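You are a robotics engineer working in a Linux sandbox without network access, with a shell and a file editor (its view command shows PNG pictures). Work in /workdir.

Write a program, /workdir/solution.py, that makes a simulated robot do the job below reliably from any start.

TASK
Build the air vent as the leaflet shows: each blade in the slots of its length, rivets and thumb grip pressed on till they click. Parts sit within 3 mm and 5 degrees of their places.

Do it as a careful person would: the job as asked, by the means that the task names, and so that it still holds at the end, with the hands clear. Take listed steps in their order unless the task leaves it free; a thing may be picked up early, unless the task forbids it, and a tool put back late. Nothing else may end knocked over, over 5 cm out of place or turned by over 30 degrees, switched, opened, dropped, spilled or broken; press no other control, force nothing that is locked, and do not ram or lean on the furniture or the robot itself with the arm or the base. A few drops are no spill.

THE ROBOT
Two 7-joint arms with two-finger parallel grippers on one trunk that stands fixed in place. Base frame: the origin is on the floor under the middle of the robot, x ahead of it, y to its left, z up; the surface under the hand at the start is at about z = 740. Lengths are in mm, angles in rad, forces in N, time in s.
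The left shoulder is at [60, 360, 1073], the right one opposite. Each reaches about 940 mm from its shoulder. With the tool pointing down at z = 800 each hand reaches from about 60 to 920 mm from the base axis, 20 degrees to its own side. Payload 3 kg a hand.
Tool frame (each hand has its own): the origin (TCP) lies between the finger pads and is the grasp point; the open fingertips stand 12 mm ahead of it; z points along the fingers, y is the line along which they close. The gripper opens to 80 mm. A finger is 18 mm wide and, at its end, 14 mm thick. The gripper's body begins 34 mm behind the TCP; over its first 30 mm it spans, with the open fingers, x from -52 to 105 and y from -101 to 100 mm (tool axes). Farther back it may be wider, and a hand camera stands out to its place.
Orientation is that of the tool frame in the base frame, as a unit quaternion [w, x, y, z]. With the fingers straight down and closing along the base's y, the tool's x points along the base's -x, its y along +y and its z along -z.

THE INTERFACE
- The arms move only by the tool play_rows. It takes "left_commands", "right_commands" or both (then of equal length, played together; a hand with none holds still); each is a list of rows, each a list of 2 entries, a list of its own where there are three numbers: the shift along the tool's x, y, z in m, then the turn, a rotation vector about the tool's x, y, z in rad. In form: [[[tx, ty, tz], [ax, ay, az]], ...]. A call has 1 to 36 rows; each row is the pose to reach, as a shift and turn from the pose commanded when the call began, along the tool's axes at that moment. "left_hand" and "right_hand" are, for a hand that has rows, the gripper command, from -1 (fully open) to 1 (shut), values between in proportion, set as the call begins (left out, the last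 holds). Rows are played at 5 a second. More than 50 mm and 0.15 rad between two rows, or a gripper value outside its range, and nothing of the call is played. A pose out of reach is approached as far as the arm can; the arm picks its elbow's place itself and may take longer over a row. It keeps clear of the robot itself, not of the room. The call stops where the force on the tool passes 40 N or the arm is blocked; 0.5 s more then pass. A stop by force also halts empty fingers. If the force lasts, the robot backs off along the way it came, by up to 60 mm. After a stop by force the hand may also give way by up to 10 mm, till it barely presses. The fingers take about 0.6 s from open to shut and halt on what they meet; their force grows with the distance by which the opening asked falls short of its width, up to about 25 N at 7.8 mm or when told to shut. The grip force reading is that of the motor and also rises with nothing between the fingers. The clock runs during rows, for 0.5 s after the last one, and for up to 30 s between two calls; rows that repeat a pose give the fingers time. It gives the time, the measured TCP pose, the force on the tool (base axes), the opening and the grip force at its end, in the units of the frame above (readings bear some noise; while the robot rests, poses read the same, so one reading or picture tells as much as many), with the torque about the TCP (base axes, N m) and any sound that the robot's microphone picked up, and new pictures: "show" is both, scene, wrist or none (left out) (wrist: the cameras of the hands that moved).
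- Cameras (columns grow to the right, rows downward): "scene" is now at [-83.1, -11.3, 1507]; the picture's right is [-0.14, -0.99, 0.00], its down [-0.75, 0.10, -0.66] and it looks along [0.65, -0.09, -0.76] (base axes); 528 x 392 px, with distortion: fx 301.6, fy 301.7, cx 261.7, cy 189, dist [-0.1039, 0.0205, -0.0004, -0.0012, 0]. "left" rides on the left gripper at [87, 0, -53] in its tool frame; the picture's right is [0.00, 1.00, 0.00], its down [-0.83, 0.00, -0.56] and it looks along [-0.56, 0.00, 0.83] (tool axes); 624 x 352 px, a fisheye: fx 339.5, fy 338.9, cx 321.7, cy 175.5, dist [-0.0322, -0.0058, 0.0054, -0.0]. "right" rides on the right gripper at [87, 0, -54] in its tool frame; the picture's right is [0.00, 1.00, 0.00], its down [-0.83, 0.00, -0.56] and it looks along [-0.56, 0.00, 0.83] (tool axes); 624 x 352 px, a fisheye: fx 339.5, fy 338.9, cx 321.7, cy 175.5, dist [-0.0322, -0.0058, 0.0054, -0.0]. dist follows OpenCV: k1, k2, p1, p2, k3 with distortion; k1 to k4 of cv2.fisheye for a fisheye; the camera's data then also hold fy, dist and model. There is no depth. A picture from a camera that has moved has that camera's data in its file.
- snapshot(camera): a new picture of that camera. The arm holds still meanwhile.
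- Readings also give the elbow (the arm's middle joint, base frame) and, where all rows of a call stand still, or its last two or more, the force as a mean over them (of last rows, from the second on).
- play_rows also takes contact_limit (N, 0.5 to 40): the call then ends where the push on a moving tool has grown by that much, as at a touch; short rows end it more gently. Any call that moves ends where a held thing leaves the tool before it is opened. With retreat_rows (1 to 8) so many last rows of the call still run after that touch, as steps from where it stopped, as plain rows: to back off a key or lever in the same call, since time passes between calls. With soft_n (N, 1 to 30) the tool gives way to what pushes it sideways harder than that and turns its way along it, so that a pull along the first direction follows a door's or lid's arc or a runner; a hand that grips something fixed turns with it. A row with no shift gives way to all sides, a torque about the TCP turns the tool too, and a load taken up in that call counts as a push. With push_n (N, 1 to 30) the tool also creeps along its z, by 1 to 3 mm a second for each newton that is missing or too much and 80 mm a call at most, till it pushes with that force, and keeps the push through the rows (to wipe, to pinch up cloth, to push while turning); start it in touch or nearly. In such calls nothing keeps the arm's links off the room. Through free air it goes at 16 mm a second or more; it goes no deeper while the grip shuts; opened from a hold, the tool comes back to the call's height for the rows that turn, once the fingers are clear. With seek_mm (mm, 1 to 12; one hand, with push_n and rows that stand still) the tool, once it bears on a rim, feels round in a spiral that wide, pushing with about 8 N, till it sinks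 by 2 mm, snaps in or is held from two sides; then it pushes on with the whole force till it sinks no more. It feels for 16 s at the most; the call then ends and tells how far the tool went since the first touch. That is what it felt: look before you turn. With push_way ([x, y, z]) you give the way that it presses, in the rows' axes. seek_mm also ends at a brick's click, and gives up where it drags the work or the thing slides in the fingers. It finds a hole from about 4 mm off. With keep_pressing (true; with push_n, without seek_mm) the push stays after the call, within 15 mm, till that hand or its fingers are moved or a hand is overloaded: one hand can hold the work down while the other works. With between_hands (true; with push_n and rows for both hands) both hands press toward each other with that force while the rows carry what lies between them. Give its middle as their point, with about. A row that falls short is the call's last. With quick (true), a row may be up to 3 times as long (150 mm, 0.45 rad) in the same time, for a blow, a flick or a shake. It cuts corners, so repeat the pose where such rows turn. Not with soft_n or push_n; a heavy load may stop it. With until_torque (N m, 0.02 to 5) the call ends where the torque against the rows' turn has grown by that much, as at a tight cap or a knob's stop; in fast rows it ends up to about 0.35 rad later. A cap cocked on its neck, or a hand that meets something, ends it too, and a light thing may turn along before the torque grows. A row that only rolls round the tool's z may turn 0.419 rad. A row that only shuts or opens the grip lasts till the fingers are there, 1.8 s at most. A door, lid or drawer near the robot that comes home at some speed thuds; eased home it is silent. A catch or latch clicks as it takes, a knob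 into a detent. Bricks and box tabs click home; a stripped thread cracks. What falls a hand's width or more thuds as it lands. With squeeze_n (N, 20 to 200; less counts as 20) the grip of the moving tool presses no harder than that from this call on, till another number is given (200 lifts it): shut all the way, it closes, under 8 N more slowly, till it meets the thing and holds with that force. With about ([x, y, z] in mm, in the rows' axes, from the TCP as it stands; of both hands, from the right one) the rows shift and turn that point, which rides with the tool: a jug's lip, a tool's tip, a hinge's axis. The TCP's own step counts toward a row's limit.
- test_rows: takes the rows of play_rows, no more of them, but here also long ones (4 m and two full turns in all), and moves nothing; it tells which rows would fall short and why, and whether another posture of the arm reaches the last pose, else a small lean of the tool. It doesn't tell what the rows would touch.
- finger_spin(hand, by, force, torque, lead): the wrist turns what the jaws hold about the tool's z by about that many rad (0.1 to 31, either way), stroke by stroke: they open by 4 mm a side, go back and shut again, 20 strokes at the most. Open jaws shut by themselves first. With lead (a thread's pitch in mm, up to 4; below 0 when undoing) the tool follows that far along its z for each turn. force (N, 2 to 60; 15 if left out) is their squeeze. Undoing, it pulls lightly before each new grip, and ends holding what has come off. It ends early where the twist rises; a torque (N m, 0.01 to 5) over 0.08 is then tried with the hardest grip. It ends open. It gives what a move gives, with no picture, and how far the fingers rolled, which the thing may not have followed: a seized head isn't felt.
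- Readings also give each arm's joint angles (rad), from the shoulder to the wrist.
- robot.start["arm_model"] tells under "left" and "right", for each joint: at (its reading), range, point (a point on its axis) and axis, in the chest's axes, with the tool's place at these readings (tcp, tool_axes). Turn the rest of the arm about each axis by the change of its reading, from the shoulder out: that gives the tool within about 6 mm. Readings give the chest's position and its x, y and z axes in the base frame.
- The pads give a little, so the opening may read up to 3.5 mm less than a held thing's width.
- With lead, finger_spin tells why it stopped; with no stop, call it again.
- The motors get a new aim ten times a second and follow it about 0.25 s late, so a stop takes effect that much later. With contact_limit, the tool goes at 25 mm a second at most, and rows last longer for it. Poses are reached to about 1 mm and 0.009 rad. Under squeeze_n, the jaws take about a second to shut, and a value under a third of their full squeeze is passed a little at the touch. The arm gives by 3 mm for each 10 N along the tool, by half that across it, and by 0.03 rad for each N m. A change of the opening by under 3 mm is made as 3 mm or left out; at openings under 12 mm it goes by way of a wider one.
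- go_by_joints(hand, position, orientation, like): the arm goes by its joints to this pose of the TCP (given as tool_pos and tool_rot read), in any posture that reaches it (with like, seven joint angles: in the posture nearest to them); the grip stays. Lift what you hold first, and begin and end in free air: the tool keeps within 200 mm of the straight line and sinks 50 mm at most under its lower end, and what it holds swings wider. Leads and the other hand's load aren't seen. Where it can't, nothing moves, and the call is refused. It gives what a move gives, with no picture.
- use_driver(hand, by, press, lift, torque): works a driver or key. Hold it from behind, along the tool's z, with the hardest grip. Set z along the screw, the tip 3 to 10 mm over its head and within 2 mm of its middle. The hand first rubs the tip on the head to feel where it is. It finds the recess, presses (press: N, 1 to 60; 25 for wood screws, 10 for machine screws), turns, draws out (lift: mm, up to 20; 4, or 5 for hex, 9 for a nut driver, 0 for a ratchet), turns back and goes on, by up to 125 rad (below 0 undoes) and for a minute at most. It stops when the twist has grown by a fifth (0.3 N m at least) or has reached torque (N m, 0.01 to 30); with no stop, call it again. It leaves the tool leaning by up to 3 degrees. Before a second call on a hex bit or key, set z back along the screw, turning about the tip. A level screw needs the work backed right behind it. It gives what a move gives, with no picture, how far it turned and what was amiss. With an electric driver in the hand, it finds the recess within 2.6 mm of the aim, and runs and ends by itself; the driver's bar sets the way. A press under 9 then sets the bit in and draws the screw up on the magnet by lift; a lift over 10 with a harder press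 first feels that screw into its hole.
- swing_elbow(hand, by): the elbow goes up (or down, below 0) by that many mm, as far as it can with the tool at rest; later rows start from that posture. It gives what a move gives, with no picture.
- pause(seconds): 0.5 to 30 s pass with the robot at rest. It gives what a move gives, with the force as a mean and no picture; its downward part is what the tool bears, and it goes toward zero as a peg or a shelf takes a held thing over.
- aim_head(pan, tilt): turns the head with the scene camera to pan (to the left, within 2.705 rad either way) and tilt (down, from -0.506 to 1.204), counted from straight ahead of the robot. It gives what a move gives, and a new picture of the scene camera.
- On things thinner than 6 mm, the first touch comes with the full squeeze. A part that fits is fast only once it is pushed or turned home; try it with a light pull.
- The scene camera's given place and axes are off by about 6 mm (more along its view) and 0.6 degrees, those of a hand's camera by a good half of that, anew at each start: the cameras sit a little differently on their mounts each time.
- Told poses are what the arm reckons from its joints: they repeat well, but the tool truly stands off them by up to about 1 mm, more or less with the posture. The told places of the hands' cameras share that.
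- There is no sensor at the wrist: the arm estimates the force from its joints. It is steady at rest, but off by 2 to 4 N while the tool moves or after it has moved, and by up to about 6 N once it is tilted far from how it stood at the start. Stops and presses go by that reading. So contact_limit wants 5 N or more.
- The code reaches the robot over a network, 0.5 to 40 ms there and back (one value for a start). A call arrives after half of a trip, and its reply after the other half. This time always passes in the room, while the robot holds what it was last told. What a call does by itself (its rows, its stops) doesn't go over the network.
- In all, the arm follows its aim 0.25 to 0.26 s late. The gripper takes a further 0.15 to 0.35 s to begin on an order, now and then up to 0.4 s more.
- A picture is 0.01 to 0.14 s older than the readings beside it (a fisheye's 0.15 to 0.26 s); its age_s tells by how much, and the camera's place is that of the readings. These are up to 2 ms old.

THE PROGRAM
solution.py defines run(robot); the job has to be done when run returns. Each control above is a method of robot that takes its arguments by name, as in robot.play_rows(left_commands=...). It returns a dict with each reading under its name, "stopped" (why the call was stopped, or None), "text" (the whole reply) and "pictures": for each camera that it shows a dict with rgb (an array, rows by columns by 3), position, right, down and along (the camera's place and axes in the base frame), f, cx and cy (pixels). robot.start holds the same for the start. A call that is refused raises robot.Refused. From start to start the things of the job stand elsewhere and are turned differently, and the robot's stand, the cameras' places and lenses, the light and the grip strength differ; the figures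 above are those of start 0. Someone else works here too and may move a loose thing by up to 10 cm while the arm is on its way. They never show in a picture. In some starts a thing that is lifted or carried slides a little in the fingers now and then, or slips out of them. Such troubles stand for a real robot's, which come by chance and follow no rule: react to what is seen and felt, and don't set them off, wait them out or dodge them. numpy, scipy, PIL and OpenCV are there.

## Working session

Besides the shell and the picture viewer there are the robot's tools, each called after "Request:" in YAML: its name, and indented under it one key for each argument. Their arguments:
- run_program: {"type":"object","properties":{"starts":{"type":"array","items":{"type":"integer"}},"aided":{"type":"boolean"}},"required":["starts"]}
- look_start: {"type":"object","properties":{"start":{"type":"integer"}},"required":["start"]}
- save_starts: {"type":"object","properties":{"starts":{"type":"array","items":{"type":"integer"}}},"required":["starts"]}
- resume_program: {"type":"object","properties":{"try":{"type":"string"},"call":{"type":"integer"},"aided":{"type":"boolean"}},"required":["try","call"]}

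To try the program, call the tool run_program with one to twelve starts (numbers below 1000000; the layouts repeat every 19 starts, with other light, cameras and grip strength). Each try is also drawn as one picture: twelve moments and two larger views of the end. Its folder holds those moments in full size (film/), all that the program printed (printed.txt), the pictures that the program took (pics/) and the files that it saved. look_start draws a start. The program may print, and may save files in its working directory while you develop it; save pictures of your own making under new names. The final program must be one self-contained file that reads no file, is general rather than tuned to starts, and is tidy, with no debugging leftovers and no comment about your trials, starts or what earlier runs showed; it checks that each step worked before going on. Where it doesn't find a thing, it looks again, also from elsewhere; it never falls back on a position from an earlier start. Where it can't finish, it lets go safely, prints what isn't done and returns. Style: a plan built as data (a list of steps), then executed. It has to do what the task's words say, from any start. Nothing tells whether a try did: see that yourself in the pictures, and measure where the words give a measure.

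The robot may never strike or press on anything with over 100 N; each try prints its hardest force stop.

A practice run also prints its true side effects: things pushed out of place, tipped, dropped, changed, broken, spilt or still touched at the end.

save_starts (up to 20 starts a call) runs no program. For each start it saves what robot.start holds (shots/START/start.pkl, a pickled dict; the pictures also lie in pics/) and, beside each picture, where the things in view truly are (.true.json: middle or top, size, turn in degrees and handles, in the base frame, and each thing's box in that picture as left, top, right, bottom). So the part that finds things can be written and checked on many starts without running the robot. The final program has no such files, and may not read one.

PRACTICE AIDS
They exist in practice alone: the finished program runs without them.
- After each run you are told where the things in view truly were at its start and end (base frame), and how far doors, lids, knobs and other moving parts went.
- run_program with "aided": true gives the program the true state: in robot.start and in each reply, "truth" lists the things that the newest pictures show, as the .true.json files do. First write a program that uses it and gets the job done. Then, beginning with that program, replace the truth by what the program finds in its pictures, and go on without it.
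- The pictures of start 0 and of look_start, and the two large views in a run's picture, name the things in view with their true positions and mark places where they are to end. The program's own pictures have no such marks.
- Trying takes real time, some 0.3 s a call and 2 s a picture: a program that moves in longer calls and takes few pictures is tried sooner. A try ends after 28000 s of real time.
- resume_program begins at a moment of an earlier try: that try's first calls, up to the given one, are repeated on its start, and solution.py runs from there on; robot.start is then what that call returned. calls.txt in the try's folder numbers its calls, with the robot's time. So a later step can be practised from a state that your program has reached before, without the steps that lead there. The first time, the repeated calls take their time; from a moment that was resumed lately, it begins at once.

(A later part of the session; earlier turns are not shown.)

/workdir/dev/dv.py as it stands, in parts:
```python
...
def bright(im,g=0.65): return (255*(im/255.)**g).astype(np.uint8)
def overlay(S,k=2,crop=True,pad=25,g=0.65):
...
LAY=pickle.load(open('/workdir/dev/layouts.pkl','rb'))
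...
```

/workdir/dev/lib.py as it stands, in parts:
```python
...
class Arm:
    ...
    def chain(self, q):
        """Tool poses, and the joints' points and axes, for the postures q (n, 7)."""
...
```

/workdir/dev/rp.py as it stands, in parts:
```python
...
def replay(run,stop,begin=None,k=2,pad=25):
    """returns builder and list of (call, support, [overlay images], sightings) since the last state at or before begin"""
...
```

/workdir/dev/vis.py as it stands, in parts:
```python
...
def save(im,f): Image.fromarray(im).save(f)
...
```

```bash
cd /workdir && cat dev/src/70_ways* dev/src/80_work* dev/src/90_plan*
```

```text
# ---------------------------------------------------------------- choosing grasps

LETTING_GO = 2.4
HANDOVER_COST, PUT_DOWN_COST = 3.0, 9.0


@dataclass(eq=False)
class Hold:
    """A way for a hand to have a thing at some place; joints is the arm's posture on the way there."""
    cost: float
    hand: Hand
    grasp: Grasp
    tool: np.ndarray
    joints: np.ndarray


def cheapest(options):
    return min(options, key=lambda option: option.cost, default=None)


def present_grasp(hand):
    return Grasp(inverse(hand.load.local), hand.grasp.width, hand.grasp.spare)


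def holds(bench, hand, thing, place, grasps, spare=None, margin=5.0):
    """The ways in which the hand can come down to have the thing at that place by one of the grasps."""
    pairs = [(grasp, place @ twin @ grasp.tool) for grasp in grasps for twin in thing.kind.twins]
    pairs = [(grasp, tool) for grasp, tool in pairs if tool[2, 2] < -0.6 and abs(tool[2, 1]) < 0.45]
    obstacles = bench.obstacles([thing])
    pairs = [(grasp, tool) for grasp, tool in pairs
             if finger_blocks(grasp.width + (grasp.spare if spare is None else spare)).at(tool).gap(obstacles, 1) > 0]
    if not pairs:
        return []
    tools = np.array([tool for _, tool in pairs])
    low, room = hand.arm.solve(tools)
    high, reached = hand.arm.follow(lifted(tools, HOVER), low)
    room = np.minimum(room, hand.arm.room(high))
    gaps = np.minimum(*(Blocks.join([HAND_BODY.at(lifted(tools, up)), hand.arm.links(joints)]).gap(obstacles)
                        for up, joints in ((0, low), (HOVER, high))))
    costs = 3 * np.maximum(0.35 - room, 0) + 0.06 * np.maximum(20 - gaps, 0) + 3 * np.abs(tools[:, 2, 1])
    return [Hold(grasp.cost + costs[k] + 0.03 * np.abs(high[k] - EASY_POSTURE).sum(), hand, grasp, tool, high[k])
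            for k, (grasp, tool) in enumerate(pairs) if reached[k] and room[k] > 0.06 and gaps[k] > margin]


@functools.lru_cache(maxsize=2000)
def meetings(kind, given, taken):
    """Costs and tool poses, in the thing's frame, by which a second hand can take it while the first still has it."""
    def sweep(tools, blocks):
        return Blocks.join([blocks.at(tools @ shift(z=-back)) for back in (0, 8, 20, HOVER)])

    tools = np.array([twin @ taken.tool for twin in kind.twins])
    fingers = [Blocks.join([finger_blocks(grasp.width), finger_blocks(grasp.width + grasp.spare)])
               for grasp in (given, taken)]
    gaps = []
    for first, second in itertools.product((fingers[0], HAND_BODY), (fingers[1], HAND_BODY)):
        gap = np.minimum(sweep(tools, second).gap(first.at(given.tool)), second.at(tools).gap(sweep(given.tool, first)))
        gaps.append(gap / (6.0 if HAND_BODY in (first, second) else 1.5))
    gaps = np.min(gaps, axis=0)
    skew = np.abs(tools[:, :3, 1] @ given.tool[:3, 1])
    return [(2 / gap + 0.3 * (1 - parallel), tool) for gap, parallel, tool in zip(gaps, skew, tools) if gap > 1]


def handovers(kind, given, finals):
    """Costs, grasps and tool poses for taking a thing from the other hand, so that one of the final holds follows."""
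    best = {hold.grasp: hold.cost for hold in sorted(finals, key=lambda hold: -hold.cost)}
    return sorted(((HANDOVER_COST + best[grasp] + cost, grasp, tool) for grasp in best
                   for cost, tool in meetings(kind, given, grasp)), key=lambda option: option[0])


def best_pick(bench, thing, finals):
    """The hold to pick the thing up by: best one that fits its seat, else one to hand it over or move it by."""
    picks = [hold for hand in bench.free_hands for hold in holds(bench, hand, thing, thing.pose, thing.kind.grasps)]
    for pick in picks:
        pick.cost += min((hold.cost for hold in finals[pick.hand] if hold.grasp is pick.grasp), default=PUT_DOWN_COST)
    if picks and cheapest(picks).cost > HANDOVER_COST + 1:
        for pick in picks:
            if pick.cost > PUT_DOWN_COST:
                onward = handovers(thing.kind, pick.grasp, finals[bench.other(pick.hand)])
                pick.cost += min(onward[0][0] - PUT_DOWN_COST, -0.5) if onward else 0
    return cheapest(picks)


def free_spots(bench, leave, xs, ys):
    """Places on the table, the roomiest first, with how far each is from the nearest thing."""
    places = np.array([shift(x, y, TABLE + 8) for x in xs for y in ys])
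    inside = np.all((places[:, :2, 3] > bench.ends[0] + 110) & (places[:, :2, 3] < bench.ends[1] - 110), axis=1)
    room = Blocks.of(((0, 0, 0), (0, 0, 0))).at(places).gap(Blocks.join(bench.lying(leave)), 130)
    order = np.argsort(np.linalg.norm(places[:, :2, 3] - (480, 0), axis=1) / 8 - room)
    return [(places[k, :2, 3], room[k]) for k in order if inside[k]]


def meeting_place(bench, giver, options):
    """Where to hand the giver's load over, low over free table: a hold for each hand, the taker's before it closes in."""
    taker, load = bench.other(giver), giver.load
    spots_ = free_spots(bench, [], np.arange(360, 661, 50), np.arange(-250, 251, 50))[:10]
    obstacles, given = bench.obstacles(), inverse(load.local)
    for _, grasp, taken in options[:6]:
        across = unit(taken[:3, 2] - given[:3, 2])
        up = unit(np.cross(across, np.cross(-given[:3, 2] - taken[:3, 2] + 0.05 * given[:3, 0], across)))
        between_hands = pose(given[:3, 3], np.array([np.cross(across, up), across, up]).T)
        for height in (805, 835, 870, 920):
            ways = [(spot, room, yaw) for spot, room in spots_ for yaw in (0, -0.45, 0.45, -0.9, 0.9)]
            places = np.array([flat(*spot, height, yaw + np.pi * (giver.side == 'right')) for spot, _, yaw in ways])
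            places = places @ inverse(between_hands)
            tools = [places @ given, places @ taken, places @ taken @ shift(z=-HOVER), places @ given @ shift(z=-HOVER)]
            hands = (giver, taker, taker, giver)
            blocks = (giver.blocks(), hand_blocks(grasp.width + grasp.spare), hand_blocks(WIDE_OPEN), hand_blocks(40))
            gaps = np.min([b.at(tool).gap(obstacles) for b, tool in zip(blocks, tools)], axis=0)
            if gaps.max() < TRAVEL_GAP + 2:
                continue
            joints, rooms = zip(*(hand.arm.solve(tool) for hand, tool in zip(hands, tools)))
            links = [hand.arm.links(posture) for hand, posture in zip(hands, joints)]
            gaps = np.min([gaps, *(link.gap(obstacles) for link in links),
                           links[0].gap(Blocks.join([links[1], HAND_BODY.at(tools[1])])),
                           links[1].gap(HAND_BODY.at(tools[0]))], axis=0)
            room = np.min(rooms, axis=0)
            costs = np.array([0.2 * abs(yaw) - free / 100 for _, free, yaw in ways]) + 3 * np.maximum(0.4 - room, 0)
            costs[(gaps < TRAVEL_GAP + 2) | (room < 0.12)] = np.inf
            k = costs.argmin()
            if np.isfinite(costs[k]):
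                return Hold(0, giver, giver.grasp, tools[0][k], joints[0][k]), Hold(0, taker, grasp, taken, joints[2][k])
    return None


def resting_place(bench, hand, finals):
    """A hold by which the hand can lay its load down so that it can be taken up in a better way."""
    load, grasp = hand.load, present_grasp(hand)
    held, best = load.local, None
    hand.load = None
    for spot, _ in free_spots(bench, [], np.arange(360, 661, 50), np.arange(-350, 351, 50))[:8]:
        for rest, yaw in itertools.product(load.kind.rests, np.arange(8) * np.pi / 4):
            load.put(flat(*spot, 0, yaw) @ rest, None)
            if load.blocks.gap(Blocks.join(bench.lying([load]))) < 25:
                continue
            hold = cheapest(holds(bench, hand, load, lifted(load.pose, 1.5), [grasp]))
            pick = hold and best_pick(bench, load, finals)
            if pick and pick.cost + hold.cost < (best.cost if best else PUT_DOWN_COST):
                best = Hold(pick.cost + hold.cost, hand, grasp, hold.tool, hold.joints)
        if best:
            break
    hand.load, load.local, load.base = load, held, hand
    return best


# ---------------------------------------------------------------- building

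TRIES = 5
TOLERANCE = 2.0


@dataclass(eq=False)
class Fitting:
    """Where a part goes: seat is its pose on the part of the fitting on, or else in the frame.

    It begins to enter lead above its seat, and may be let go drop above it.
    """
    name: str
    kind: Kind
    seat: np.ndarray
    lead: float
    drop: float = 1.0
    clicks: bool = False
    on: object = None

    @property
    def place(self):
        """The seat in the frame."""
        return self.on.place @ self.seat if self.on else self.seat


class Builder:
    """Takes the parts to their seats, one action at a time, by what is seen and felt."""

    def __init__(self, robot):
        self.bench = Bench(robot)
        self.eyes = Eyes(self.bench)
        self.built = {}

    # -- steps of the plan

    def survey(self):
        self.eyes.survey()

    def sort_blades(self):
        self.eyes.sort_blades()

    def make_room(self, fittings):
        """Slides the frame a little if a hand could not get at every seat where it lies."""
        frame = self.bench.frame
        if not frame.sure:
            self.eyes.locate(frame)
        start = frame.pose
        tight = [fitting for fitting in fittings if not any(self.finals(fitting, margin=7).values())]
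        if not tight:
            return
        others = Blocks.join(self.bench.lying(self.bench.family(frame)))
        moves = [move for move in itertools.product(spots(42, 14), spots(28, 14), spots(0.4, 0.2))
                 if np.hypot(*move[:2]) < 46]
        for x, y, yaw in sorted(moves, key=lambda move: np.hypot(*move[:2]) + 80 * abs(move[2])):
            frame.local = goal = shift(x, y) @ start @ turn(Z, yaw)
            if (frame.blocks.gap(others) > 6 and all(any(self.finals(one, margin=10).values()) for one in tight)
                    and all(any(self.finals(one, margin=7).values()) for one in fittings)):
                frame.local = start
                return self.slide(frame, goal)
        frame.local = start

    def build_in(self, fitting):
        """Works on till the part is in its seat."""
        for _ in range(6):
            if fitting in self.built:
                return
            self.advance(fitting)
        if fitting not in self.built:
            raise Trouble(f'the {fitting.name} gets no nearer to its seat')

    def finish(self):
        """Lays down what a hand still holds, and takes the hands clear."""
        self.recover()
        for hand in self.bench.hands:
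            self.bench.park(hand)

    # -- choosing the next action

    def finals(self, fitting, part=None, margin=5.0):
        """For each hand, the holds by which it could set such a part into the seat."""
        part = part or Thing(fitting.kind, np.eye(4))
        place = lifted(self.bench.frame.pose @ fitting.place, fitting.drop)
        return {hand: holds(self.bench, hand, part, place, fitting.kind.grasps, LETTING_GO, margin)
                for hand in self.bench.hands}

    def seating(self, hand, fitting):
        """The holds by which the hand can set its load into the seat as it has it now."""
        place = lifted(self.bench.frame.pose @ fitting.place, fitting.drop)
        return holds(self.bench, hand, hand.load, place, [present_grasp(hand)], LETTING_GO, 3.0)

    def part_for(self, fitting):
        bench = self.bench
        parts = [thing for thing in bench.all(fitting.kind) if thing not in self.built.values()]
        if not parts:
            parts = [Thing(fitting.kind, shift(*bench.frame.pose[:2, 3]) @ fitting.kind.rests[0])]
            bench.things += parts
        return min(parts, key=lambda part: (part.base not in bench.hands, not part.sure,
                                            np.linalg.norm(part.pose[:3, 3] - bench.frame.pose[:3, 3])))

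    def advance(self, fitting):
        """Does the one thing that brings the part nearer to its seat from where it is now."""
        bench, part = self.bench, self.part_for(fitting)
        if not bench.frame.sure:
            self.eyes.locate(bench.frame)
        if part.base in bench.hands:
            hand, finals = part.base, self.finals(fitting, part)
            if hold := cheapest(self.seating(hand, fitting)):
                self.insert(hold, fitting)
            elif meeting := meeting_place(bench, hand, handovers(part.kind, present_grasp(hand), finals[bench.other(hand)])):
                self.hand_over(*meeting)
            elif hold := resting_place(bench, hand, finals):
                self.put_down(hold)
            else:
                raise Trouble(f'there is no way to bring the {part.kind.name} to its seat')
        elif part.base and not part.base.sure:
            self.eyes.locate(part.base)
        elif not part.sure:
            self.eyes.locate(part)
        elif hold := best_pick(bench, part, self.finals(fitting, part)):
            self.pick(hold, part)
        else:
            part.sure = False
            raise Trouble(f'there is no way to pick up the {part.kind.name}')

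    def recover(self):
        """After a trouble: notes what has left the fingers, and lifts the hands off the things."""
        for hand in self.bench.hands:
            hand.wait(0.5)
            if hand.load and not hand.grips(hand.grasp.width):
                lost = hand.load
                lost.put(shift(*lost.pose[:2, 3]) @ lost.kind.rests[0], None)
                lost.sure, hand.load = False, None
                print(f'The {lost.kind.name} has left the fingers.')
        for hand in self.bench.hands:
            if hand.blocks().at(hand.pose).gap(self.bench.obstacles()) < TRAVEL_GAP:
                hand.aim = hand.pose
                hand.feel(lifted(hand.pose, 35), 15, 12)

    # -- the actions

    def take(self, hold, thing):
        """Comes down over a lying thing and shuts the fingers on it; tells whether it lay as planned."""
        hand, grasp = hold.hand, hold.grasp
        tool = inverse(thing.pose) @ hold.tool
        self.bench.approach(hand, hold.tool, hold.joints)
        if hand.opening < WIDE_OPEN - 5:
            hand.fingers(WIDE_OPEN)
        if not self.eyes.spot(thing, [self.eyes.look(hand)], [thing.pose], 4):
            for doubtful in (thing, thing.base or thing):
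                doubtful.sure = False
            raise Trouble(f'the {thing.kind.name} is not where it was')
        goal = thing.pose @ tool
        hand.fingers(grasp.width + grasp.spare)
        thing.sure = False
        hand.creep(lifted(goal, 22), 14)
        hand.settle(lifted(goal, 14))
        hand.creep(lifted(hand.aim, -14), 5)
        hand.fingers(0)
        if not hand.grips(grasp.width):
            hand.fingers(grasp.width + grasp.spare)
            raise Trouble(f'the fingers did not close on the {thing.kind.name}')
        thing.sure = True

    def pick(self, hold, part):
        hand = hold.hand
        self.take(hold, part)
        hand.load, hand.grasp, part.base, part.local = part, hold.grasp, hand, inverse(hold.grasp.tool)
        hand.move(lifted(hand.aim, HOVER), 25)
        self.check_load(hand)

    def slide(self, frame, goal):
        """Moves the frame over the table."""
        options = [hold for hand in self.bench.free_hands
                   for hold in holds(self.bench, hand, frame, frame.pose, frame.kind.grasps)
                   if holds(self.bench, hand, frame, goal, [hold.grasp])]
        if not options:
            raise Trouble('there is no way to take hold of the frame')
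        hold = cheapest(options)
        self.bench.park(self.bench.other(hold.hand))
        self.take(hold, frame)
        frame.sure = False
        hold.hand.feel(lifted(goal @ hold.grasp.tool, 0.5), 10, 10)
        frame.local = levelled(hold.hand.pose @ inverse(hold.grasp.tool), goal)
        hold.hand.fingers(hold.grasp.width + hold.grasp.spare)
        hold.hand.move(lifted(hold.hand.aim, HOVER), 25)
        self.eyes.locate(frame)

    @staticmethod
    def check_load(hand):
        if not hand.grips(hand.grasp.width):
            raise Trouble(f'the {hand.load.kind.name} is no longer held')

    def hand_over(self, giving, taking):
        bench, giver, taker, part = self.bench, giving.hand, taking.hand, giving.hand.load
        bench.travel(giver, giving.tool, giving.joints)
        self.check_load(giver)
        views = [self.eyes.look(taker)] if self.eyes.watcher(giver) else []
        place = self.eyes.gauge_load(giver, views) if views else part.pose
        if not meetings(part.kind, present_grasp(giver), taking.grasp):
            return
        before = place @ taking.tool @ shift(z=-HOVER)
        bench.travel(taker, before, taker.arm.follow(before[None], taking.joints[None])[0][0])
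        goal = self.eyes.gauge_load(giver, [*views, self.eyes.look(taker)]) @ taking.tool
        taker.fingers(taking.grasp.width + taking.grasp.spare)
        try:
            taker.creep(goal @ shift(z=-22), 14)
            taker.settle(goal @ shift(z=-14))
            taker.creep(taker.aim @ shift(z=14), 5)
            taker.fingers(0)
            if not taker.grips(taking.grasp.width):
                raise Trouble(f'the {taker.side} hand did not close on the {part.kind.name}')
        except Trouble:
            taker.fingers(taking.grasp.width + taking.grasp.spare)
            taker.move(taker.aim @ shift(z=-HOVER), 20)
            raise
        giver.fingers(giver.grasp.width + giver.grasp.spare)
        taker.load, taker.grasp, part.base, part.local = part, taking.grasp, taker, inverse(taking.grasp.tool)
        giver.load = None
        giver.move(giver.aim @ shift(z=-HOVER), 20)
        taker.wait(0.5)
        self.check_load(taker)

    def put_down(self, hold):
        hand, part = hold.hand, hold.hand.load
        self.bench.approach(hand, hold.tool, hold.joints)
        if not hand.feel(lifted(hold.tool, 12), 10):
            hand.feel(lifted(hold.tool, -3))
        self.check_load(hand)
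        self.let_go(hand, None)
        part.sure = False

    def let_go(self, hand, base):
        """Opens the fingers as far as there is room, moves them off whatever is nearest, and lifts the hand."""
        part, width = hand.load, hand.grasp.width
        others = self.bench.obstacles([part])
        opening = next((width + spare for spare in (8, 6, 4)
                        if finger_blocks(width + spare).at(lifted(hand.pose, 0.5)).gap(others) > 1), width + LETTING_GO)
        part.put(part.pose, base)
        hand.load, hand.aim = None, pose(hand.pose[:3, 3], hand.aim[:3, :3])
        hand.fingers(opening)
        sideways = np.array([hand.aim @ shift(y=y) for y in (0, -0.3, 0.3, -0.6, 0.6)])
        gaps = finger_blocks(max(hand.opening, width)).at(lifted(sideways, 2)).gap(self.bench.obstacles(), 1.5)
        hand.move(lifted(sideways[gaps.argmax()], 0.3))
        hand.move(lifted(hand.aim, HOVER), 25)
        hand.fingers(WIDE_OPEN)

    def insert(self, hold, fitting):
        bench, hand, part = self.bench, hold.hand, hold.hand.load
        anchor = self.built[fitting.on] if fitting.on else bench.frame
        bench.approach(hand, hold.tool, hold.joints)
        self.check_load(hand)
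        watcher = self.eyes.watcher(hand)
        goal = None
        for _ in range(4):
            seat = self.eyes.gauge_seat(hand, watcher, anchor) @ fitting.seat
            tools = [seat @ twin @ inverse(part.local) for twin in part.kind.twins]
            before, goal = goal, min(tools, key=lambda tool: apart(tool, hand.pose)[1])
            if not any(apart(option.tool, goal)[1] < 0.1 for option in self.seating(hand, fitting)):
                raise Trouble(f'the {part.kind.name} has shifted too far in the fingers')
            if before is None:
                hand.creep(lifted(goal, hand.pose[2, 3] - goal[2, 3]))
            hand.settle(lifted(goal, fitting.lead + 5), 0.25)
            if before is not None and np.dot(apart(before, goal), (1, 60)) < 1.5:
                break
        self.lower(hand, goal, fitting)
        self.let_go(hand, bench.frame)
        part.local = fitting.place
        misfit = self.eyes.misfit(part, fitting.place, (hand, watcher))
        if fitting.clicks and not hand.clicked or TOLERANCE < misfit < np.inf:
            self.tamp(hand, part, fitting, goal)
            part.local = fitting.place
            misfit = self.eyes.misfit(part, fitting.place, (hand, watcher))
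        if misfit > TOLERANCE:
            part.sure = bool(np.isfinite(misfit))
            part.put(part.pose, None)
            raise Trouble(f'the {fitting.name} is not in its seat')
        part.local, self.built[fitting] = fitting.place, part

    def lower(self, hand, goal, fitting):
        """Lowers the load into its seat, as far as the fingers let it, and presses it home if it has to click."""
        heights = np.arange(0, fitting.drop + 1, 0.25)
        fingers = finger_blocks(hand.grasp.width + LETTING_GO).at(np.array([lifted(goal, up) for up in heights]))
        lowest = heights[np.argmax(fingers.gap(self.bench.obstacles(), 1) > 0)]
        deepest = lifted(hand.aim, lowest - 2.5 - fitting.lead - 5)
        hand.clicked = False
        hand.feel(deepest, 3)
        self.check_load(hand)
        height = hand.pose[2, 3] - goal[2, 3]
        if height > lowest + (fitting.lead - 2 if fitting.clicks else 1.5):
            raise Trouble(f'the {fitting.name} met something {height:.0f} mm above its seat')
        if fitting.clicks:
            self.press(hand, deepest)

    @staticmethod
    def press(hand, deepest):
        """Pushes down, harder each time, till it clicks."""
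        for force in (14, 22, 29):
            if not hand.clicked:
                hand.aim = pose(hand.pose[:3, 3], hand.aim[:3, :3])
                hand.feel(lifted(hand.aim, deepest[2, 3] - hand.aim[2, 3] - 0.3 * force), 3, force)

    def tamp(self, hand, part, fitting, goal):
        """Presses a part down with the shut fingertips."""
        seat = self.bench.frame.pose @ fitting.place
        top = seat[:3, 3] + Z * fitting.kind.blocks.corners()[..., 2].max()
        tips = finger_blocks(0).at(pose(axes=goal[:3, :3])).corners()[..., 2].min()
        tool = pose(top - Z * tips, goal[:3, :3])
        hand.fingers(0)
        hand.settle(lifted(tool, fitting.lead + 6))
        hand.feel(lifted(hand.aim, -fitting.lead - 8.5), 3)
        if fitting.clicks:
            self.press(hand, lifted(tool, -2.5))
        hand.move(lifted(tool, HOVER), 25)
        hand.fingers(WIDE_OPEN)


# ---------------------------------------------------------------- the plan

def leaflet_order():
    """The fittings in the leaflet's order: blades from the longest down, rails, rivets, thumb grip."""
    blades = {row: Fitting(kind.name, kind, shift(0, row, -2), lead=12) for row, kind in BLADES.items()}
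    rails = [Fitting(f'{name} keeper rail', RAIL, on_side_bar(side, 0, 4.5), lead=6, drop=4.75)
             for name, side in (('first', -1), ('second', 1))]
    rivets = [Fitting(f'rivet at the {end} end of the {rail.name}', RIVET, shift(x, 0, 9.5), lead=14, clicks=True, on=rail)
              for rail in rails for end, x in (('wide', 75.5), ('narrow', -75.5))]
    grip = Fitting('thumb grip', GRIP, shift(z=11), lead=7, clicks=True, on=blades[0])
    return [*blades.values(), *rails, *rivets, grip]


FITTINGS = leaflet_order()
PLAN = [('look over the table', Builder.survey, ()),
        ('tell the blades apart', Builder.sort_blades, ()),
        ('give the frame room', Builder.make_room, (FITTINGS,)),
        *((f'put in the {fitting.name}', Builder.build_in, (fitting,)) for fitting in FITTINGS)]


def carry_out(builder, action, arguments):
    """Tries a step till it works; tells whether it did."""
    for _ in range(TRIES):
        try:
            action(builder, *arguments)
            return True
        except Trouble as trouble:
            print(f'Trouble: {trouble}.')
            builder.recover()
    return False


def run(robot):
    builder = Builder(robot)
    for done, (title, action, arguments) in enumerate(PLAN):
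        if not carry_out(builder, action, arguments):
            print('Not done:', '; '.join(step[0] for step in PLAN[done:]))
            break
        print(f'Done: {title}.')
    builder.finish()
```

```bash
cd /workdir && cat dev/rec.py dev/build.sh dev/e0.py dev/rp.py dev/dv.py dev/ed.py dev/lg.sh dev/c11.py; ls runs
```

```text
# ---- development wrapper
import pickle, time, sys, os, traceback
np.set_printoptions(suppress=True, precision=2, linewidth=200)
class Rec:
    def __init__(s, robot, n=0):
        s.r = robot; s.start = robot.start; s.Refused = robot.Refused; s.f = open('calls.pkl', 'wb'); s.n = n; s.last = robot.start
        pickle.dump(('start', {}, s.slim(robot.start)), s.f)
    def slim(s, rep):
        rep = dict(rep)
        if rep.get('pictures'):
            rep['pictures'] = {k: {**p, 'rgb': cv2.imencode('.png', np.asarray(p['rgb']), [cv2.IMWRITE_PNG_COMPRESSION, 1])[1]} for k, p in rep['pictures'].items()}
        return rep
    def __getattr__(s, name):
        def call(**kw):
            s.n += 1
            try: rep = getattr(s.r, name)(**kw)
            except s.Refused as e:
                pickle.dump((name, kw, str(e)), s.f); s.f.flush(); log('REFUSED', name, e); raise
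            pickle.dump((name, kw, s.slim(rep)), s.f); s.f.flush(); s.last = rep
            more = extra(rep['text']) if name != 'snapshot' else []
            if more: log('>>', name, ' | '.join(m[:110] for m in more), [rep[h + '_ft_force'] for h in ('left', 'right')])
            return rep
        return call
def extra(text):
    return [l for l in text.split('head pan, tilt')[-1].split('\n')[1:] if l.strip()]
DEV = dict(robot=None, log=None, depth=0)
def log(*a):
    print(DEV['robot'].n, ' ' * DEV['depth'], *a, file=DEV['log'], flush=True)
def brief(x):
    if isinstance(x, Thing): return x.kind.name + '@' + brief(x.pose)
    if isinstance(x, Hand): return x.side
    if isinstance(x, Fitting): return x.name
    if isinstance(x, Hold): return f'{x.hand.side} cost {x.cost:.1f} w{x.grasp.width} {brief(x.tool)} tilt {np.arccos(np.clip(-x.tool[2, 2], -1, 1)):.2f}'
    if isinstance(x, np.ndarray) and x.shape == (4, 4): return f'({x[0,3]:.1f},{x[1,3]:.1f},{x[2,3]:.1f} {np.degrees(heading(x[:3,0])):.1f})'
    if isinstance(x, (float, np.floating)): return f'{x:.2f}'
    if isinstance(x, (bool, np.bool_, int, str)): return str(x)
    return ''
def traced(cls, name, after=None):
    f = getattr(cls, name)
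    def g(self, *a, **k):
        if not after: log(name, *[brief(x) for x in a])
        DEV['depth'] += 1
        try: r = f(self, *a, **k)
        except Trouble as e:
            if not hasattr(e, 'told'): e.told = 1; log('TROUBLE in', name, e)
            raise
        finally: DEV['depth'] -= 1
        if after: log(name, after(self, r, *a, **k))
        return r
    setattr(cls, name, g)
SUP = []
def instrument():
    global support
    plain = support
    def support(s):
        v = plain(s); SUP.append(f'{v:.2f}/{sum(len(x.found) for x in s)}'); return v
    def sups():
        out = ' '.join(SUP); SUP.clear(); return out
    def slip(h): return (lambda d: np.r_[d[:3, 3], 1e3 * Rotation.from_matrix(h.load.local[:3, :3] @ h.grasp.tool[:3, :3]).as_rotvec()].round(1))(h.load.local - inverse(h.grasp.tool))
    for n in ('pick', 'hand_over', 'put_down', 'insert', 'slide', 'tamp', 'recover'): traced(Builder, n)
    traced(Eyes, 'locate')
    traced(Eyes, 'spot', lambda s, r, t, *a: f'{r} {brief(t)} {sups()}')
    traced(Eyes, 'calibrate', lambda s, r, h, v: f'{h.side} {sups()} {h.mount.offset() * [1, 1, 1, 1e3, 1e3, 1e3]}')
    traced(Eyes, 'gauge_load', lambda s, r, h, v: f'{brief(r)} slip {slip(h)} {sups()}')
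    traced(Eyes, 'gauge_seat', lambda s, r, h, w, a: f'{brief(w)} {brief(r)} slip {slip(h)} {sups()}')
    traced(Eyes, 'misfit', lambda s, r, p, seat, hs: f'{r:.2f} {(step_between(seat, p.local) * [1, 1, 1, 1e3, 1e3, 1e3]).round(1)} {sups()}')
    traced(Eyes, 'survey', lambda s, r: '; '.join(brief(t) for t in s.bench.things) + str(s.bench.ends))
    traced(Eyes, 'sort_blades', lambda s, r: str([t.kind.name.split()[1] for t in s.bench.things if 'mm' in t.kind.name]) + str(np.sort(s.scores, axis=1)[:, -2:].T).replace('\n', ''))
    traced(Builder, 'lower', lambda s, r, h, g, f: f'{(step_between(g, h.pose) * [1, 1, 1, 1e3, 1e3, 1e3]).round(1)} click {h.clicked} force {h.force} width {h.opening}')
    advance = Builder.advance
    def saving(self, f):
        with open(f'state_{DEV["robot"].n:04d}.pkl', 'wb') as out: Saver(out).dump((self, FITTINGS.index(f)))
        return advance(self, f)
    Builder.advance = saving
def fixtures():
    kinds = [FRAME, RAIL, RIVET, GRIP, RACK, STAND, LEAFLET, *BLADES.values()]
    return {'robot': DEV['robot'], **{f'k{i}': k for i, k in enumerate(kinds)}, **{f'g{i}.{j}': g for i, k in enumerate(kinds) for j, g in enumerate(k.grasps)},
            **{f'f{i}': f for i, f in enumerate(FITTINGS)}, **{c.__name__: c for c in (Builder, Bench, Eyes, Hand, Arm, Thing, Guess, Blocks, Grasp)}}
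class Saver(pickle.Pickler):
    def __init__(s, f): super().__init__(f); s.ids = {id(v): k for k, v in fixtures().items()}
    def persistent_id(s, o): return s.ids.get(id(o))
class Loader(pickle.Unpickler):
    def persistent_load(s, k): return fixtures()[k]
RESUME = None
plain_run = run
def run(robot):
    global Builder, PLAN
    DEV['log'] = open('log.txt', 'w'); DEV['robot'] = robot = Rec(robot, RESUME[1] if RESUME else 0); instrument(); t0 = time.time()
    try:
        if RESUME:
            builder, k = Loader(open(f'/workdir/runs/{RESUME[0]}/state_{RESUME[1]:04d}.pkl', 'rb')).load()
            PLAN = PLAN[len(PLAN) - len(FITTINGS) + k:]; Builder = lambda r: builder
        plain_run(robot)
    except Exception:
        log(traceback.format_exc()); raise
    finally:
        log('END real', round(time.time() - t0), 'cpu', round(time.process_time()), 'sim', robot.last.get('time_s'))
#!/bin/bash
# usage: build.sh [experiment file]
cd /workdir
if [ -n "$1" ]; then cat dev/src/*.py dev/rec.py "$1" > solution.py; else cat dev/src/*.py > solution.py; fi
cat dev/src/*.py > dev/lib.py
python3 -m py_compile solution.py && wc -l solution.py

"""replay a recorded run from a saved state with the present library; capture sightings at each support() call"""
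from dv import *
import io
class Stop(BaseException): pass
class Replay:
    class Refused(Exception): pass
    def __init__(s,run,n,stop):
        s.cs=calls(run); s.start=s.cs[0][2]; s.n=n; s.stop=stop
        first=min(int(f[-8:-4]) for f in glob.glob(f'/workdir/runs/{run}/state_*.pkl') or ['0000.pkl'])
        s.off=0 if 'survey' in open(f'/workdir/runs/{run}/log.txt').read() or not glob.glob(f'/workdir/runs/{run}/state_*.pkl') else first
    def __getattr__(s,name):
        def call(**kw):
            if s.n>=s.stop or s.n+1-s.off>=len(s.cs): raise Stop()
            s.n+=1; n,k,rep=s.cs[s.n-s.off]
            if n!=name: print('DIVERGED at',s.n,name,'recorded',n); raise Stop()
            if isinstance(rep,str): raise s.Refused(rep)
            return rep
        return call
def fixtures(robot):
    kinds = [FRAME, RAIL, RIVET, GRIP, RACK, STAND, LEAFLET, *BLADES.values()]
    return {'robot': robot, **{f'k{i}': k for i, k in enumerate(kinds)}, **{f'g{i}.{j}': g for i, k in enumerate(kinds) for j, g in enumerate(k.grasps)},
            **{f'f{i}': f for i, f in enumerate(FITTINGS)}, **{c.__name__: c for c in (Builder, Bench, Eyes, Hand, Arm, Thing, Guess, Blocks, Grasp)}}
def state(run,n,robot):
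    class Loader(pickle.Unpickler):
        def persistent_load(s,k): return fixtures(robot)[k]
    return Loader(open(f'/workdir/runs/{run}/state_{n:04d}.pkl','rb')).load()
def replay(run,stop,begin=None,k=2,pad=25):
    """returns builder and list of (call, support, [overlay images], sightings) since the last state at or before begin"""
    ns=sorted(int(f[-8:-4]) for f in glob.glob(f'/workdir/runs/{run}/state_*.pkl')); ns=[n for n in ns if n<=(stop-1 if begin is None else begin)]
    robot=Replay(run,ns[-1] if ns else 0,stop); got=[]; plain=lib.support
    def sup(S):
        v=plain(S); vs=list({id(s.view):s.view for s in S}.values())
        got.append((robot.n,v,[overlay([s for s in S if s.view is w],k,pad=pad) for w in vs],S)); return v
    lib.support=sup
    try:
        if ns: b,i=state(run,ns[-1],robot); plan=PLAN[len(PLAN)-len(FITTINGS)+i:]
        else: b=Builder(robot); plan=PLAN
        for t,a,args in plan: carry_out(b,a,args)
    except Stop: pass
    lib.support=plain
    return b,got
def show(ims,f='pics/a.png',h=420,width=1600):
    ims=[cv2.resize(i,None,fx=min(h/i.shape[0],width/2/i.shape[1]),fy=min(h/i.shape[0],width/2/i.shape[1]),interpolation=cv2.INTER_AREA) for i in ims]
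    rows=[[]]
    for i in ims:
        if sum(j.shape[1]+4 for j in rows[-1])+i.shape[1]>width: rows.append([])
        rows[-1].append(i)
    W=max(sum(j.shape[1]+4 for j in r) for r in rows); out=[]
    for r in rows:
        o=np.zeros((max(j.shape[0] for j in r)+4,W,3),np.uint8); x=0
        for j in r: o[:j.shape[0],x:x+j.shape[1]]=j; x+=j.shape[1]+4
        out.append(o)
    save(np.vstack(out),'/workdir/'+f)
def readings(run,a,b,side):
    r=Replay(run,0,0)
    for i in range(a,b+1):
        n,kw,rep=r.cs[i-r.off]
        if isinstance(rep,dict) and f'{side}_width' in rep: print(i,n[:5],kw.get(f'{side}_hand',''),len(kw.get(f'{side}_commands',[])),rep[f'{side}_tool_pos'],rep[f'{side}_width'],rep[f'{side}_gripper_force'],rep[f'{side}_ft_force'],rep['time_s'])
import sys,pickle,glob,os,time; sys.path.insert(0,'/workdir/dev')
from lib import *
import lib
from vis import save,tile,load
np.set_printoptions(suppress=True,linewidth=200,precision=2)
def calls(run):
    f=open(f'/workdir/runs/{run}/calls.pkl','rb'); out=[]
    while True:
        try: n,kw,rep=pickle.load(f)
        except EOFError: return out
        if isinstance(rep,dict) and rep.get('pictures'):
            for p in rep['pictures'].values(): p['rgb']=cv2.imdecode(p['rgb'],1)
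        out.append((n,kw,rep))
class Fake:
    class Refused(Exception): pass
    def __init__(s,start): s.start=start
def views(run):
    cs=calls(run); r=Fake(cs[0][2]); H={h:Hand(r,h) for h in('left','right')}; V=[]
    for i,(n,kw,rep) in enumerate(cs[1:],1):
        if not isinstance(rep,dict): continue
        if 'left_width' in rep:
            for h in H.values(): h.note(rep)
        if n=='snapshot' and kw['camera'] in H:
            h=H[kw['camera']]; p=rep['pictures'][h.side]; tool=h.told_camera(p)@inverse(h.told_mount)
            v=View(p,tool,h.mount,finger_blocks(h.opening).grown(0.7).at(tool)); v.side=h.side; v.opening=h.opening; v.call=i; V.append(v)
    return H,V
def plane(v,T,xr,yr,res,img=None):
    xs=np.arange(xr[0],xr[1]+1e-9,res); ys=np.arange(yr[1],yr[0]-1e-9,-res)
    P=carry(T,np.stack([*np.meshgrid(xs,ys),np.zeros((len(ys),len(xs)))],-1)); uv=v.pixels(P).astype(np.float32)
    return cv2.remap(v.rgb if img is None else img,uv,None,cv2.INTER_CUBIC)
def bright(im,g=0.65): return (255*(im/255.)**g).astype(np.uint8)
def overlay(S,k=2,crop=True,pad=25,g=0.65):
    v=S[0].view; im=bright(cv2.resize(v.rgb,None,fx=k,fy=k,interpolation=cv2.INTER_CUBIC),g); U=[]
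    for s in S:
        if s.shown is None: s.measure(1.5)
        if not len(s.found): continue
        uv=v.pixels(carry(placed(s.chain),s.shown.points)); good=s.found.copy(); good[s.found]=abs(s.misses())<1; U.append(uv)
        for u,gd in zip(uv,good):
            c=tuple(int(round((x+.5)*k-.5)) for x in u); cv2.rectangle(im,c,(c[0]+1,c[1]+1) if k>2 else c,(0,255,0) if gd else (255,0,0),-1)
    if crop and U:
        U=np.vstack(U); a=np.maximum(U.min(0)-pad,0)*k; b=(U.max(0)+pad)*k; im=im[int(a[1]):int(b[1]),int(a[0]):int(b[0])]
    return im[::-1,::-1].copy()
LAY=pickle.load(open('/workdir/dev/layouts.pkl','rb'))
from vis import grid
def truth(start,name): return [t for t in LAY[start%19] if name in t['name']]
def bench_of(run,calib=(range(6,9),range(9,12))):
    """a bench with calibrated mounts, from a run that began with survey"""
    H,V=views(run); cs=calls(run); b=Bench(Fake(cs[0][2])); b.hands=[H['left'],H['right']]
    st=int(run.split('start')[1]); f=truth(st,'frame')[0]
    op={}
    for h in b.hands: op[h]=h.opening; h.opening=80.0; b.calibrate(h,[v for v in V[:6] if v.side==h.side])
    b.things=[Thing(FRAME,flat(*f['centre'][:2],754,np.radians(f['yaw'])))]
    for r in calib:
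        vs=[V[i] for i in r]; b.calibrate(H[vs[0].side],vs)
    for h in b.hands: h.opening=op[h]
    return b,V,cs
def rect(v,T,xr,yr,res,step=5,g=0.6): return grid(bright(plane(v,T,xr,yr,res),g),xr,yr,res,step)
import glob
def sub(a,b,n=1):
    fs=[f for f in sorted(glob.glob('/workdir/dev/src/*.py'))+['/workdir/dev/rec.py'] if a in open(f).read()]
    assert len(fs)==1,(fs,a)
    s=open(fs[0]).read(); assert n==0 or s.count(a)==n,(s.count(a),a); open(fs[0],'w').write(s.replace(a,b))
def cut(a,z,b):
    """replace from a up to (not including) z"""
    fs=[f for f in sorted(glob.glob('/workdir/dev/src/*.py')) if a in open(f).read()]
    assert len(fs)==1,(fs,a)
    s=open(fs[0]).read(); assert s.count(a)==1,a; i=s.index(a); j=s.index(z,i+1) if z else len(s); open(fs[0],'w').write(s[:i]+b+s[j:])
#!/bin/bash
# lg.sh run from to
awk -v a=${2:-0} -v b=${3:-99999} '$1>=a && $1<=b' /workdir/runs/$1/log.txt | grep -v 'spot True frame' | sed -e 's/stopped in row \([0-9]*\) (\(.\)[a-z]* hand): the force on the tool changed[^[]*/touch \1 \2 /' -e 's/  */ /g' -e 's/black //; s/ mm blade//g' | cut -c1-${4:-170}
from dv import *
cs=calls('010_start4')
for k in (4,2):
    b=Builder(Fake(cs[0][2])); B=b.bench; f=truth(k,'frame')[0]
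    B.things=[Thing(FRAME,flat(*f['centre'][:2],754,np.radians(f['yaw'])),sure=True),Thing(LEAFLET,flat(750,65,748,0.03) if k==4 else flat(813,-40,748,0))]
    B.room=walls(975,600); B.ends=(np.array([201,-919]),np.array([965,600]))
    for ft in FITTINGS:
        t=time.time(); fin=b.finals(ft); print(ft.name[:22],[(len(v),round(cheapest(v).cost,2) if v else None) for v in fin.values()],round(time.time()-t,2),end='; ')
    print()
    for name,kind,ft in (('push rivet',RIVET,FITTINGS[9]),('grip',GRIP,FITTINGS[-1]),('rail',RAIL,FITTINGS[7])):
        for tr in truth(k,name):
            th=Thing(kind,flat(*tr['centre'][:2],0,np.radians(tr['yaw']+(90 if kind is RAIL else 0)))@kind.rests[0],sure=True); B.things.append(th)
            t=time.time(); fin=b.finals(ft); p=best_pick(B,th,fin)
            if not p: print(name,tr['centre'],'NO PICK'); B.things.remove(th); continue
            msg=f'{name} {tr["centre"][:2]} {p.hand.side} {p.cost:.1f} w{p.grasp.width} g{kind.grasps.index(p.grasp)} {time.time()-t:.1f}s'
            h=p.hand; h.load,h.grasp,th.base,th.local=th,p.grasp,h,inverse(p.grasp.tool); h.opening=p.grasp.width-1.5
            if kind is not RAIL:
                t=time.time(); o=handovers(kind,present_grasp(h),fin[B.other(h)]); m=meeting_place(B,h,o)
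                msg+=f' opts {len(o)} {o and round(o[0][0],2)} meet {m and (m[0].tool[:3,3].round(), kind.grasps.index(m[1].grasp))} {time.time()-t:.1f}s'
            print(msg); h.load=None; h.opening=80.; B.things.remove(th)
002_start1
003_start0
004_start0
005_start0
006_start0
007_start0
007_start1
007_start11
007_start3
008_start0
009_start0
009_start1
009_start2
009_start3
009_start4
009_start5
009_start6
009_start7
009_start8
009_start9
010_start4
011_start4
012_start1
012_start4
```

```bash
cd /workdir && dev/lg.sh 012_start1 0 400 200; cat runs/012_start1/printed.txt
```

```text
20 calibrate left 0.92/306 [ 5.33 1.77 -9.02 -2.92 1.01 1.72]
20 calibrate right 0.99/306 [ 0.95 -1.02 -3.51 0.52 0.39 -0.64]
29 calibrate right 0.82/2479 [ 1.12 -1.03 -3.24 0.5 -2.36 -0.92]
39 calibrate left 0.92/2521 [ 5.35 1.45 -9.05 -4.62 1.52 -0.39]
39 survey frame@(494.0,15.4,754.0 -1.2); leaflet@(761.0,-108.7,747.4 -3.1); blade rack@(543.5,251.0,740.0 77.4); rivet stand@(621.0,-321.5,740.0 0.0); keeper rail@(573.5,-136.5,744.5 156.1); keeper ra
51 spot True blade rack@(544.7,251.8,740.0 77.5) 0.96/882
51 sort_blades ['153', '177', '137', '161', '185', '145', '169'][[0.35 0.39 0.35 0.67 0.44 0.39 0.43] [0.4 0.39 0.45 0.74 0.46 0.5 0.55]]
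51 pick left cost 0.2 w4 (524.6,281.3,773.1 77.5) tilt 0.00 185@(519.3,257.4,758.0 77.5)
54 spot True 185@(519.6,257.0,758.0 77.6) 0.76/254
60 insert left cost 0.1 w4 (519.7,74.9,768.1 -1.2) tilt 0.00 185
66 gauge_seat right (494.9,14.7,753.9 -1.2) slip [ 0.9 -0.1 -1.1 1.1 -0.9 0.7] 0.75/439
75 gauge_seat right (494.7,14.8,754.0 -1.2) slip [ 0.4 -0.1 -0.7 2.9 1.7 1.4] 0.72/416
80 >> play_rows touch 32 l [[-1.9, -1.6, 2.8], [2.4, -0.3, -1.0]]
80 lower [ 0.1 -0. -0.7 2.7 4.3 -1.6] click False force [-1.9 -1.6 2.8] width 2.6
88 misfit 3.89 [ 0.1 -0. 1.5 -13.2 -25. 1.9] 0.57/587
88 tamp left 185@(496.0,74.2,753.5 -1.0) black 185 (520.1,74.3,766.3 -1.1)
97 misfit 0.62 [ 0.1 0.3 0.1 21.3 -3.1 -0.9] 0.71/561
97 pick left cost 0.2 w4 (599.9,260.5,773.1 77.5) tilt 0.00 177@(595.4,240.5,758.0 77.5)
100 spot True 177@(595.5,241.2,758.0 77.5) 0.73/244
109 insert left cost 0.1 w4 (515.8,53.8,768.1 -1.1) tilt 0.00 177
116 gauge_seat right (494.8,14.8,754.1 -1.2) slip [-0.9 0.1 0.8 0.9 22.4 -1.1] 0.57/421
125 gauge_seat right (495.1,14.7,754.2 -1.2) slip [-0.8 0.1 0.3 0.8 8.7 -1.9] 0.55/415
127 >> play_rows touch 22 l [[-2.0, -0.4, 2.4], [2.0, 0.7, -1.9]]
127 TROUBLE in lower the 177 met something 7 mm above its seat
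127 recover
130 insert left cost 0.1 w4 (516.9,53.9,768.2 -1.1) tilt 0.01 177
136 gauge_seat right (494.8,14.7,753.9 -1.2) slip [-0.9 0.1 -0.3 1.7 4. -1.5] 0.79/422
145 gauge_seat right (495.2,14.8,754.3 -1.2) slip [-0.7 0. -0.2 2.2 8.1 -0.9] 0.60/403
150 >> play_rows touch 22 l [[-3.7, -2.7, -0.5], [2.9, 1.4, -1.1]]
150 TROUBLE in lower the 177 met something 6 mm above its seat
150 recover
153 insert left cost 0.1 w4 (516.8,53.8,767.8 -1.1) tilt 0.01 177
159 gauge_seat right (495.0,14.7,753.9 -1.2) slip [-0.3 0. 0.6 3.3 19.3 -0.6] 0.62/423
168 gauge_seat right (495.1,14.9,754.2 -1.2) slip [-0.8 -0.1 0.2 2.7 7.5 -0.3] 0.58/407
173 >> play_rows touch 18 l [[-3.5, -3.5, 2.1], [2.8, 0.7, -1.0]]
173 TROUBLE in lower the 177 met something 7 mm above its seat
173 recover
176 insert left cost 0.1 w4 (516.9,53.9,768.1 -1.1) tilt 0.01 177
182 gauge_seat right (495.0,14.7,754.0 -1.3) slip [-0.8 -0.1 -0.1 3.5 5.9 0.3] 0.78/424
191 gauge_seat right (495.2,14.8,754.0 -1.2) slip [-0.4 -0.1 -0.4 4.5 12.6 0.4] 0.63/406
196 >> play_rows touch 31 l [[-1.5, -2.9, 1.3], [2.8, 0.2, -1.4]]
196 lower [ 0.1 -0. -0.9 -5.1 6.1 -0.8] click False force [-1.5 -2.9 1.3] width 2.3
204 misfit 0.72 [-0.1 0.1 0.3 27.4 1. -1.8] 0.84/546
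204 pick left cost 0.2 w4 (472.1,284.8,773.1 77.5) tilt 0.00 169@(468.5,268.7,758.0 77.5)
207 spot True 169@(468.7,268.4,758.0 77.5) 0.82/233
213 insert left cost 0.1 w4 (512.0,35.8,768.1 -0.9) tilt 0.00 169
220 gauge_seat right (495.5,16.1,754.1 -1.0) slip [-0.7 0.2 0.2 1.2 4. -2.2] 0.69/404
229 gauge_seat right (495.6,16.1,753.7 -0.9) slip [-0.4 0.1 -0. 0.8 0.4 -1.9] 0.69/399
234 >> play_rows touch 20 l [[-2.6, -1.0, 1.7], [3.2, -0.8, -0.4]]
234 TROUBLE in lower the 169 met something 7 mm above its seat
234 recover
237 insert left cost 0.1 w4 (512.7,35.7,768.1 -1.0) tilt 0.00 169
243 gauge_seat right (495.5,16.3,753.9 -0.9) slip [-0.6 0.2 0.1 1.2 4.2 -3.3] 0.71/405
250 gauge_seat right (495.4,16.0,753.9 -0.9) slip [-0.4 0.1 -0.1 1.2 0.2 -3.1] 0.68/393
253 >> play_rows touch 22 l [[-1.4, -0.7, 0.6], [2.8, -0.6, -0.6]]
253 TROUBLE in lower the 169 met something 6 mm above its seat
253 recover
256 insert left cost 0.1 w4 (512.3,35.5,768.0 -1.0) tilt 0.00 169
262 gauge_seat right (495.5,16.3,754.1 -1.0) slip [-0.6 0.2 -0.2 0.7 -2.4 -3.9] 0.70/404
271 gauge_seat right (495.6,16.1,753.8 -0.9) slip [-0.5 0.2 -0.2 1.3 1. -3.2] 0.72/388
276 >> play_rows touch 18 l [[-1.9, -1.3, 1.2], [3.0, -0.3, -1.0]]
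276 TROUBLE in lower the 169 met something 8 mm above its seat
276 recover
279 insert left cost 0.1 w4 (512.7,35.5,767.9 -1.0) tilt 0.00 169
285 gauge_seat right (495.4,16.3,754.0 -1.0) slip [-0.6 0.2 0.1 1.2 2.8 -4. ] 0.71/405
291 gauge_seat right (495.5,16.2,753.8 -1.0) slip [-0.5 0.2 0. 1.1 1.9 -3.5] 0.70/391
296 >> play_rows touch 20 l [[-1.5, -2.6, 3.8], [2.7, -0.4, -0.5]]
296 TROUBLE in lower the 169 met something 6 mm above its seat
296 recover
299 insert left cost 0.1 w4 (512.6,35.6,768.1 -1.0) tilt 0.00 169
305 gauge_seat right (495.4,16.2,754.1 -1.0) slip [-0.6 0.3 0.2 1. 4.5 -4.3] 0.69/405
314 gauge_seat right (495.4,16.0,754.2 -1.0) slip [-1.1 0.3 0.1 0.7 1.9 -5.7] 0.66/389
319 >> play_rows touch 21 l [[-2.8, -0.6, 1.7], [2.8, 0.4, -0.5]]
319 TROUBLE in lower the 169 met something 7 mm above its seat
319 recover
322 recover
325 END real 408 cpu 41 sim 456.1
Done: look over the table.
Done: tell the blades apart.
Done: give the frame room.
Done: put in the black 185 mm blade.
Trouble: the black 177 mm blade met something 7 mm above its seat.
Trouble: the black 177 mm blade met something 6 mm above its seat.
Trouble: the black 177 mm blade met something 7 mm above its seat.
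Done: put in the black 177 mm blade.
Trouble: the black 169 mm blade met something 7 mm above its seat.
Trouble: the black 169 mm blade met something 6 mm above its seat.
Trouble: the black 169 mm blade met something 8 mm above its seat.
Trouble: the black 169 mm blade met something 6 mm above its seat.
Trouble: the black 169 mm blade met something 7 mm above its seat.
Not done: put in the black 169 mm blade; put in the silver 161 mm blade; put in the black 153 mm blade; put in the black 145 mm blade; put in the black 137 mm blade; put in the first keeper rail; put in the second keeper rail; put in the rivet at the wide end of the first keeper rail; put in the rivet at the narrow end of the first keeper rail; put in the rivet at the wide end of the second keeper rail; put in the rivet at the narrow end of the second keeper rail; put in the thumb grip
```

```bash
cd /workdir && dev/build.sh dev/e0.py && cat > dev/c13.py <<'E'
from rp import *
b,got=replay('012_start1',232,k=3,pad=15)
for n,v,ims,S in got: print(n,round(v,2),len(ims),[s.chain[-1].spread[0] for s in S])
n,v,ims,S=got[-1]
for i,im in enumerate(ims): save(im,f'pics/a{i}.png'); print(im.shape)
print([ (t['name'],t['centre'],t.get('size'),t['yaw']) for t in LAY[1] if 'frame' in t['name'] or 'blade' in t['name']])
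E
python3 dev/c13.py
```

```text
2046 solution.py
220 0.93 2 [np.float64(3.0), np.float64(3.0)]
220 0.69 2 [np.float64(4.0), np.float64(4.0)]
229 0.94 2 [np.float64(3.0), np.float64(3.0)]
229 0.69 2 [np.float64(4.0), np.float64(4.0)]
(894, 136, 3)
(341, 555, 3)
[('vent frame', [494.0, 15.0, 750.0], [228.0, 178.0, 20.0], -1.0), ('black vent blade', [570.0, 246.0, 758.0], [137.0, 4.0, 20.0], -102.0), ('black vent blade', [494.0, 263.0, 758.0], [145.0, 4.0, 20.0], -102.0), ('black vent blade', [621.0, 235.0, 758.0], [153.0, 4.0, 20.0], -102.0), ('silver vent blade', [545.0, 252.0, 760.0], [161.0, 4.0, 23.0], -102.0), ('black vent blade', [469.0, 268.0, 758.0], [169.0, 4.0, 20.0], -102.0), ('black vent blade', [596.0, 240.0, 758.0], [177.0, 4.0, 20.0], -102.0), ('black vent blade', [519.0, 257.0, 758.0], [185.0, 4.0, 20.0], -102.0)]
```

```bash
cd /workdir && cat > dev/c13.py <<'E'
from rp import *
b,got=replay('012_start1',232,k=3,pad=15)
n,v,ims,S=got[-1]
a=overlay([S[1]],4,pad=40); 
raw=bright(cv2.resize(S[1].view.rgb,None,fx=2,fy=2,interpolation=cv2.INTER_CUBIC))[::-1,::-1]
raw0=bright(cv2.resize(S[0].view.rgb,None,fx=2,fy=2,interpolation=cv2.INTER_CUBIC))[::-1,::-1]
save(np.vstack([raw,raw0]),'pics/a0.png'); save(a,'pics/a1.png')
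E
python3 dev/c13.py
```

```text
(no output)
```

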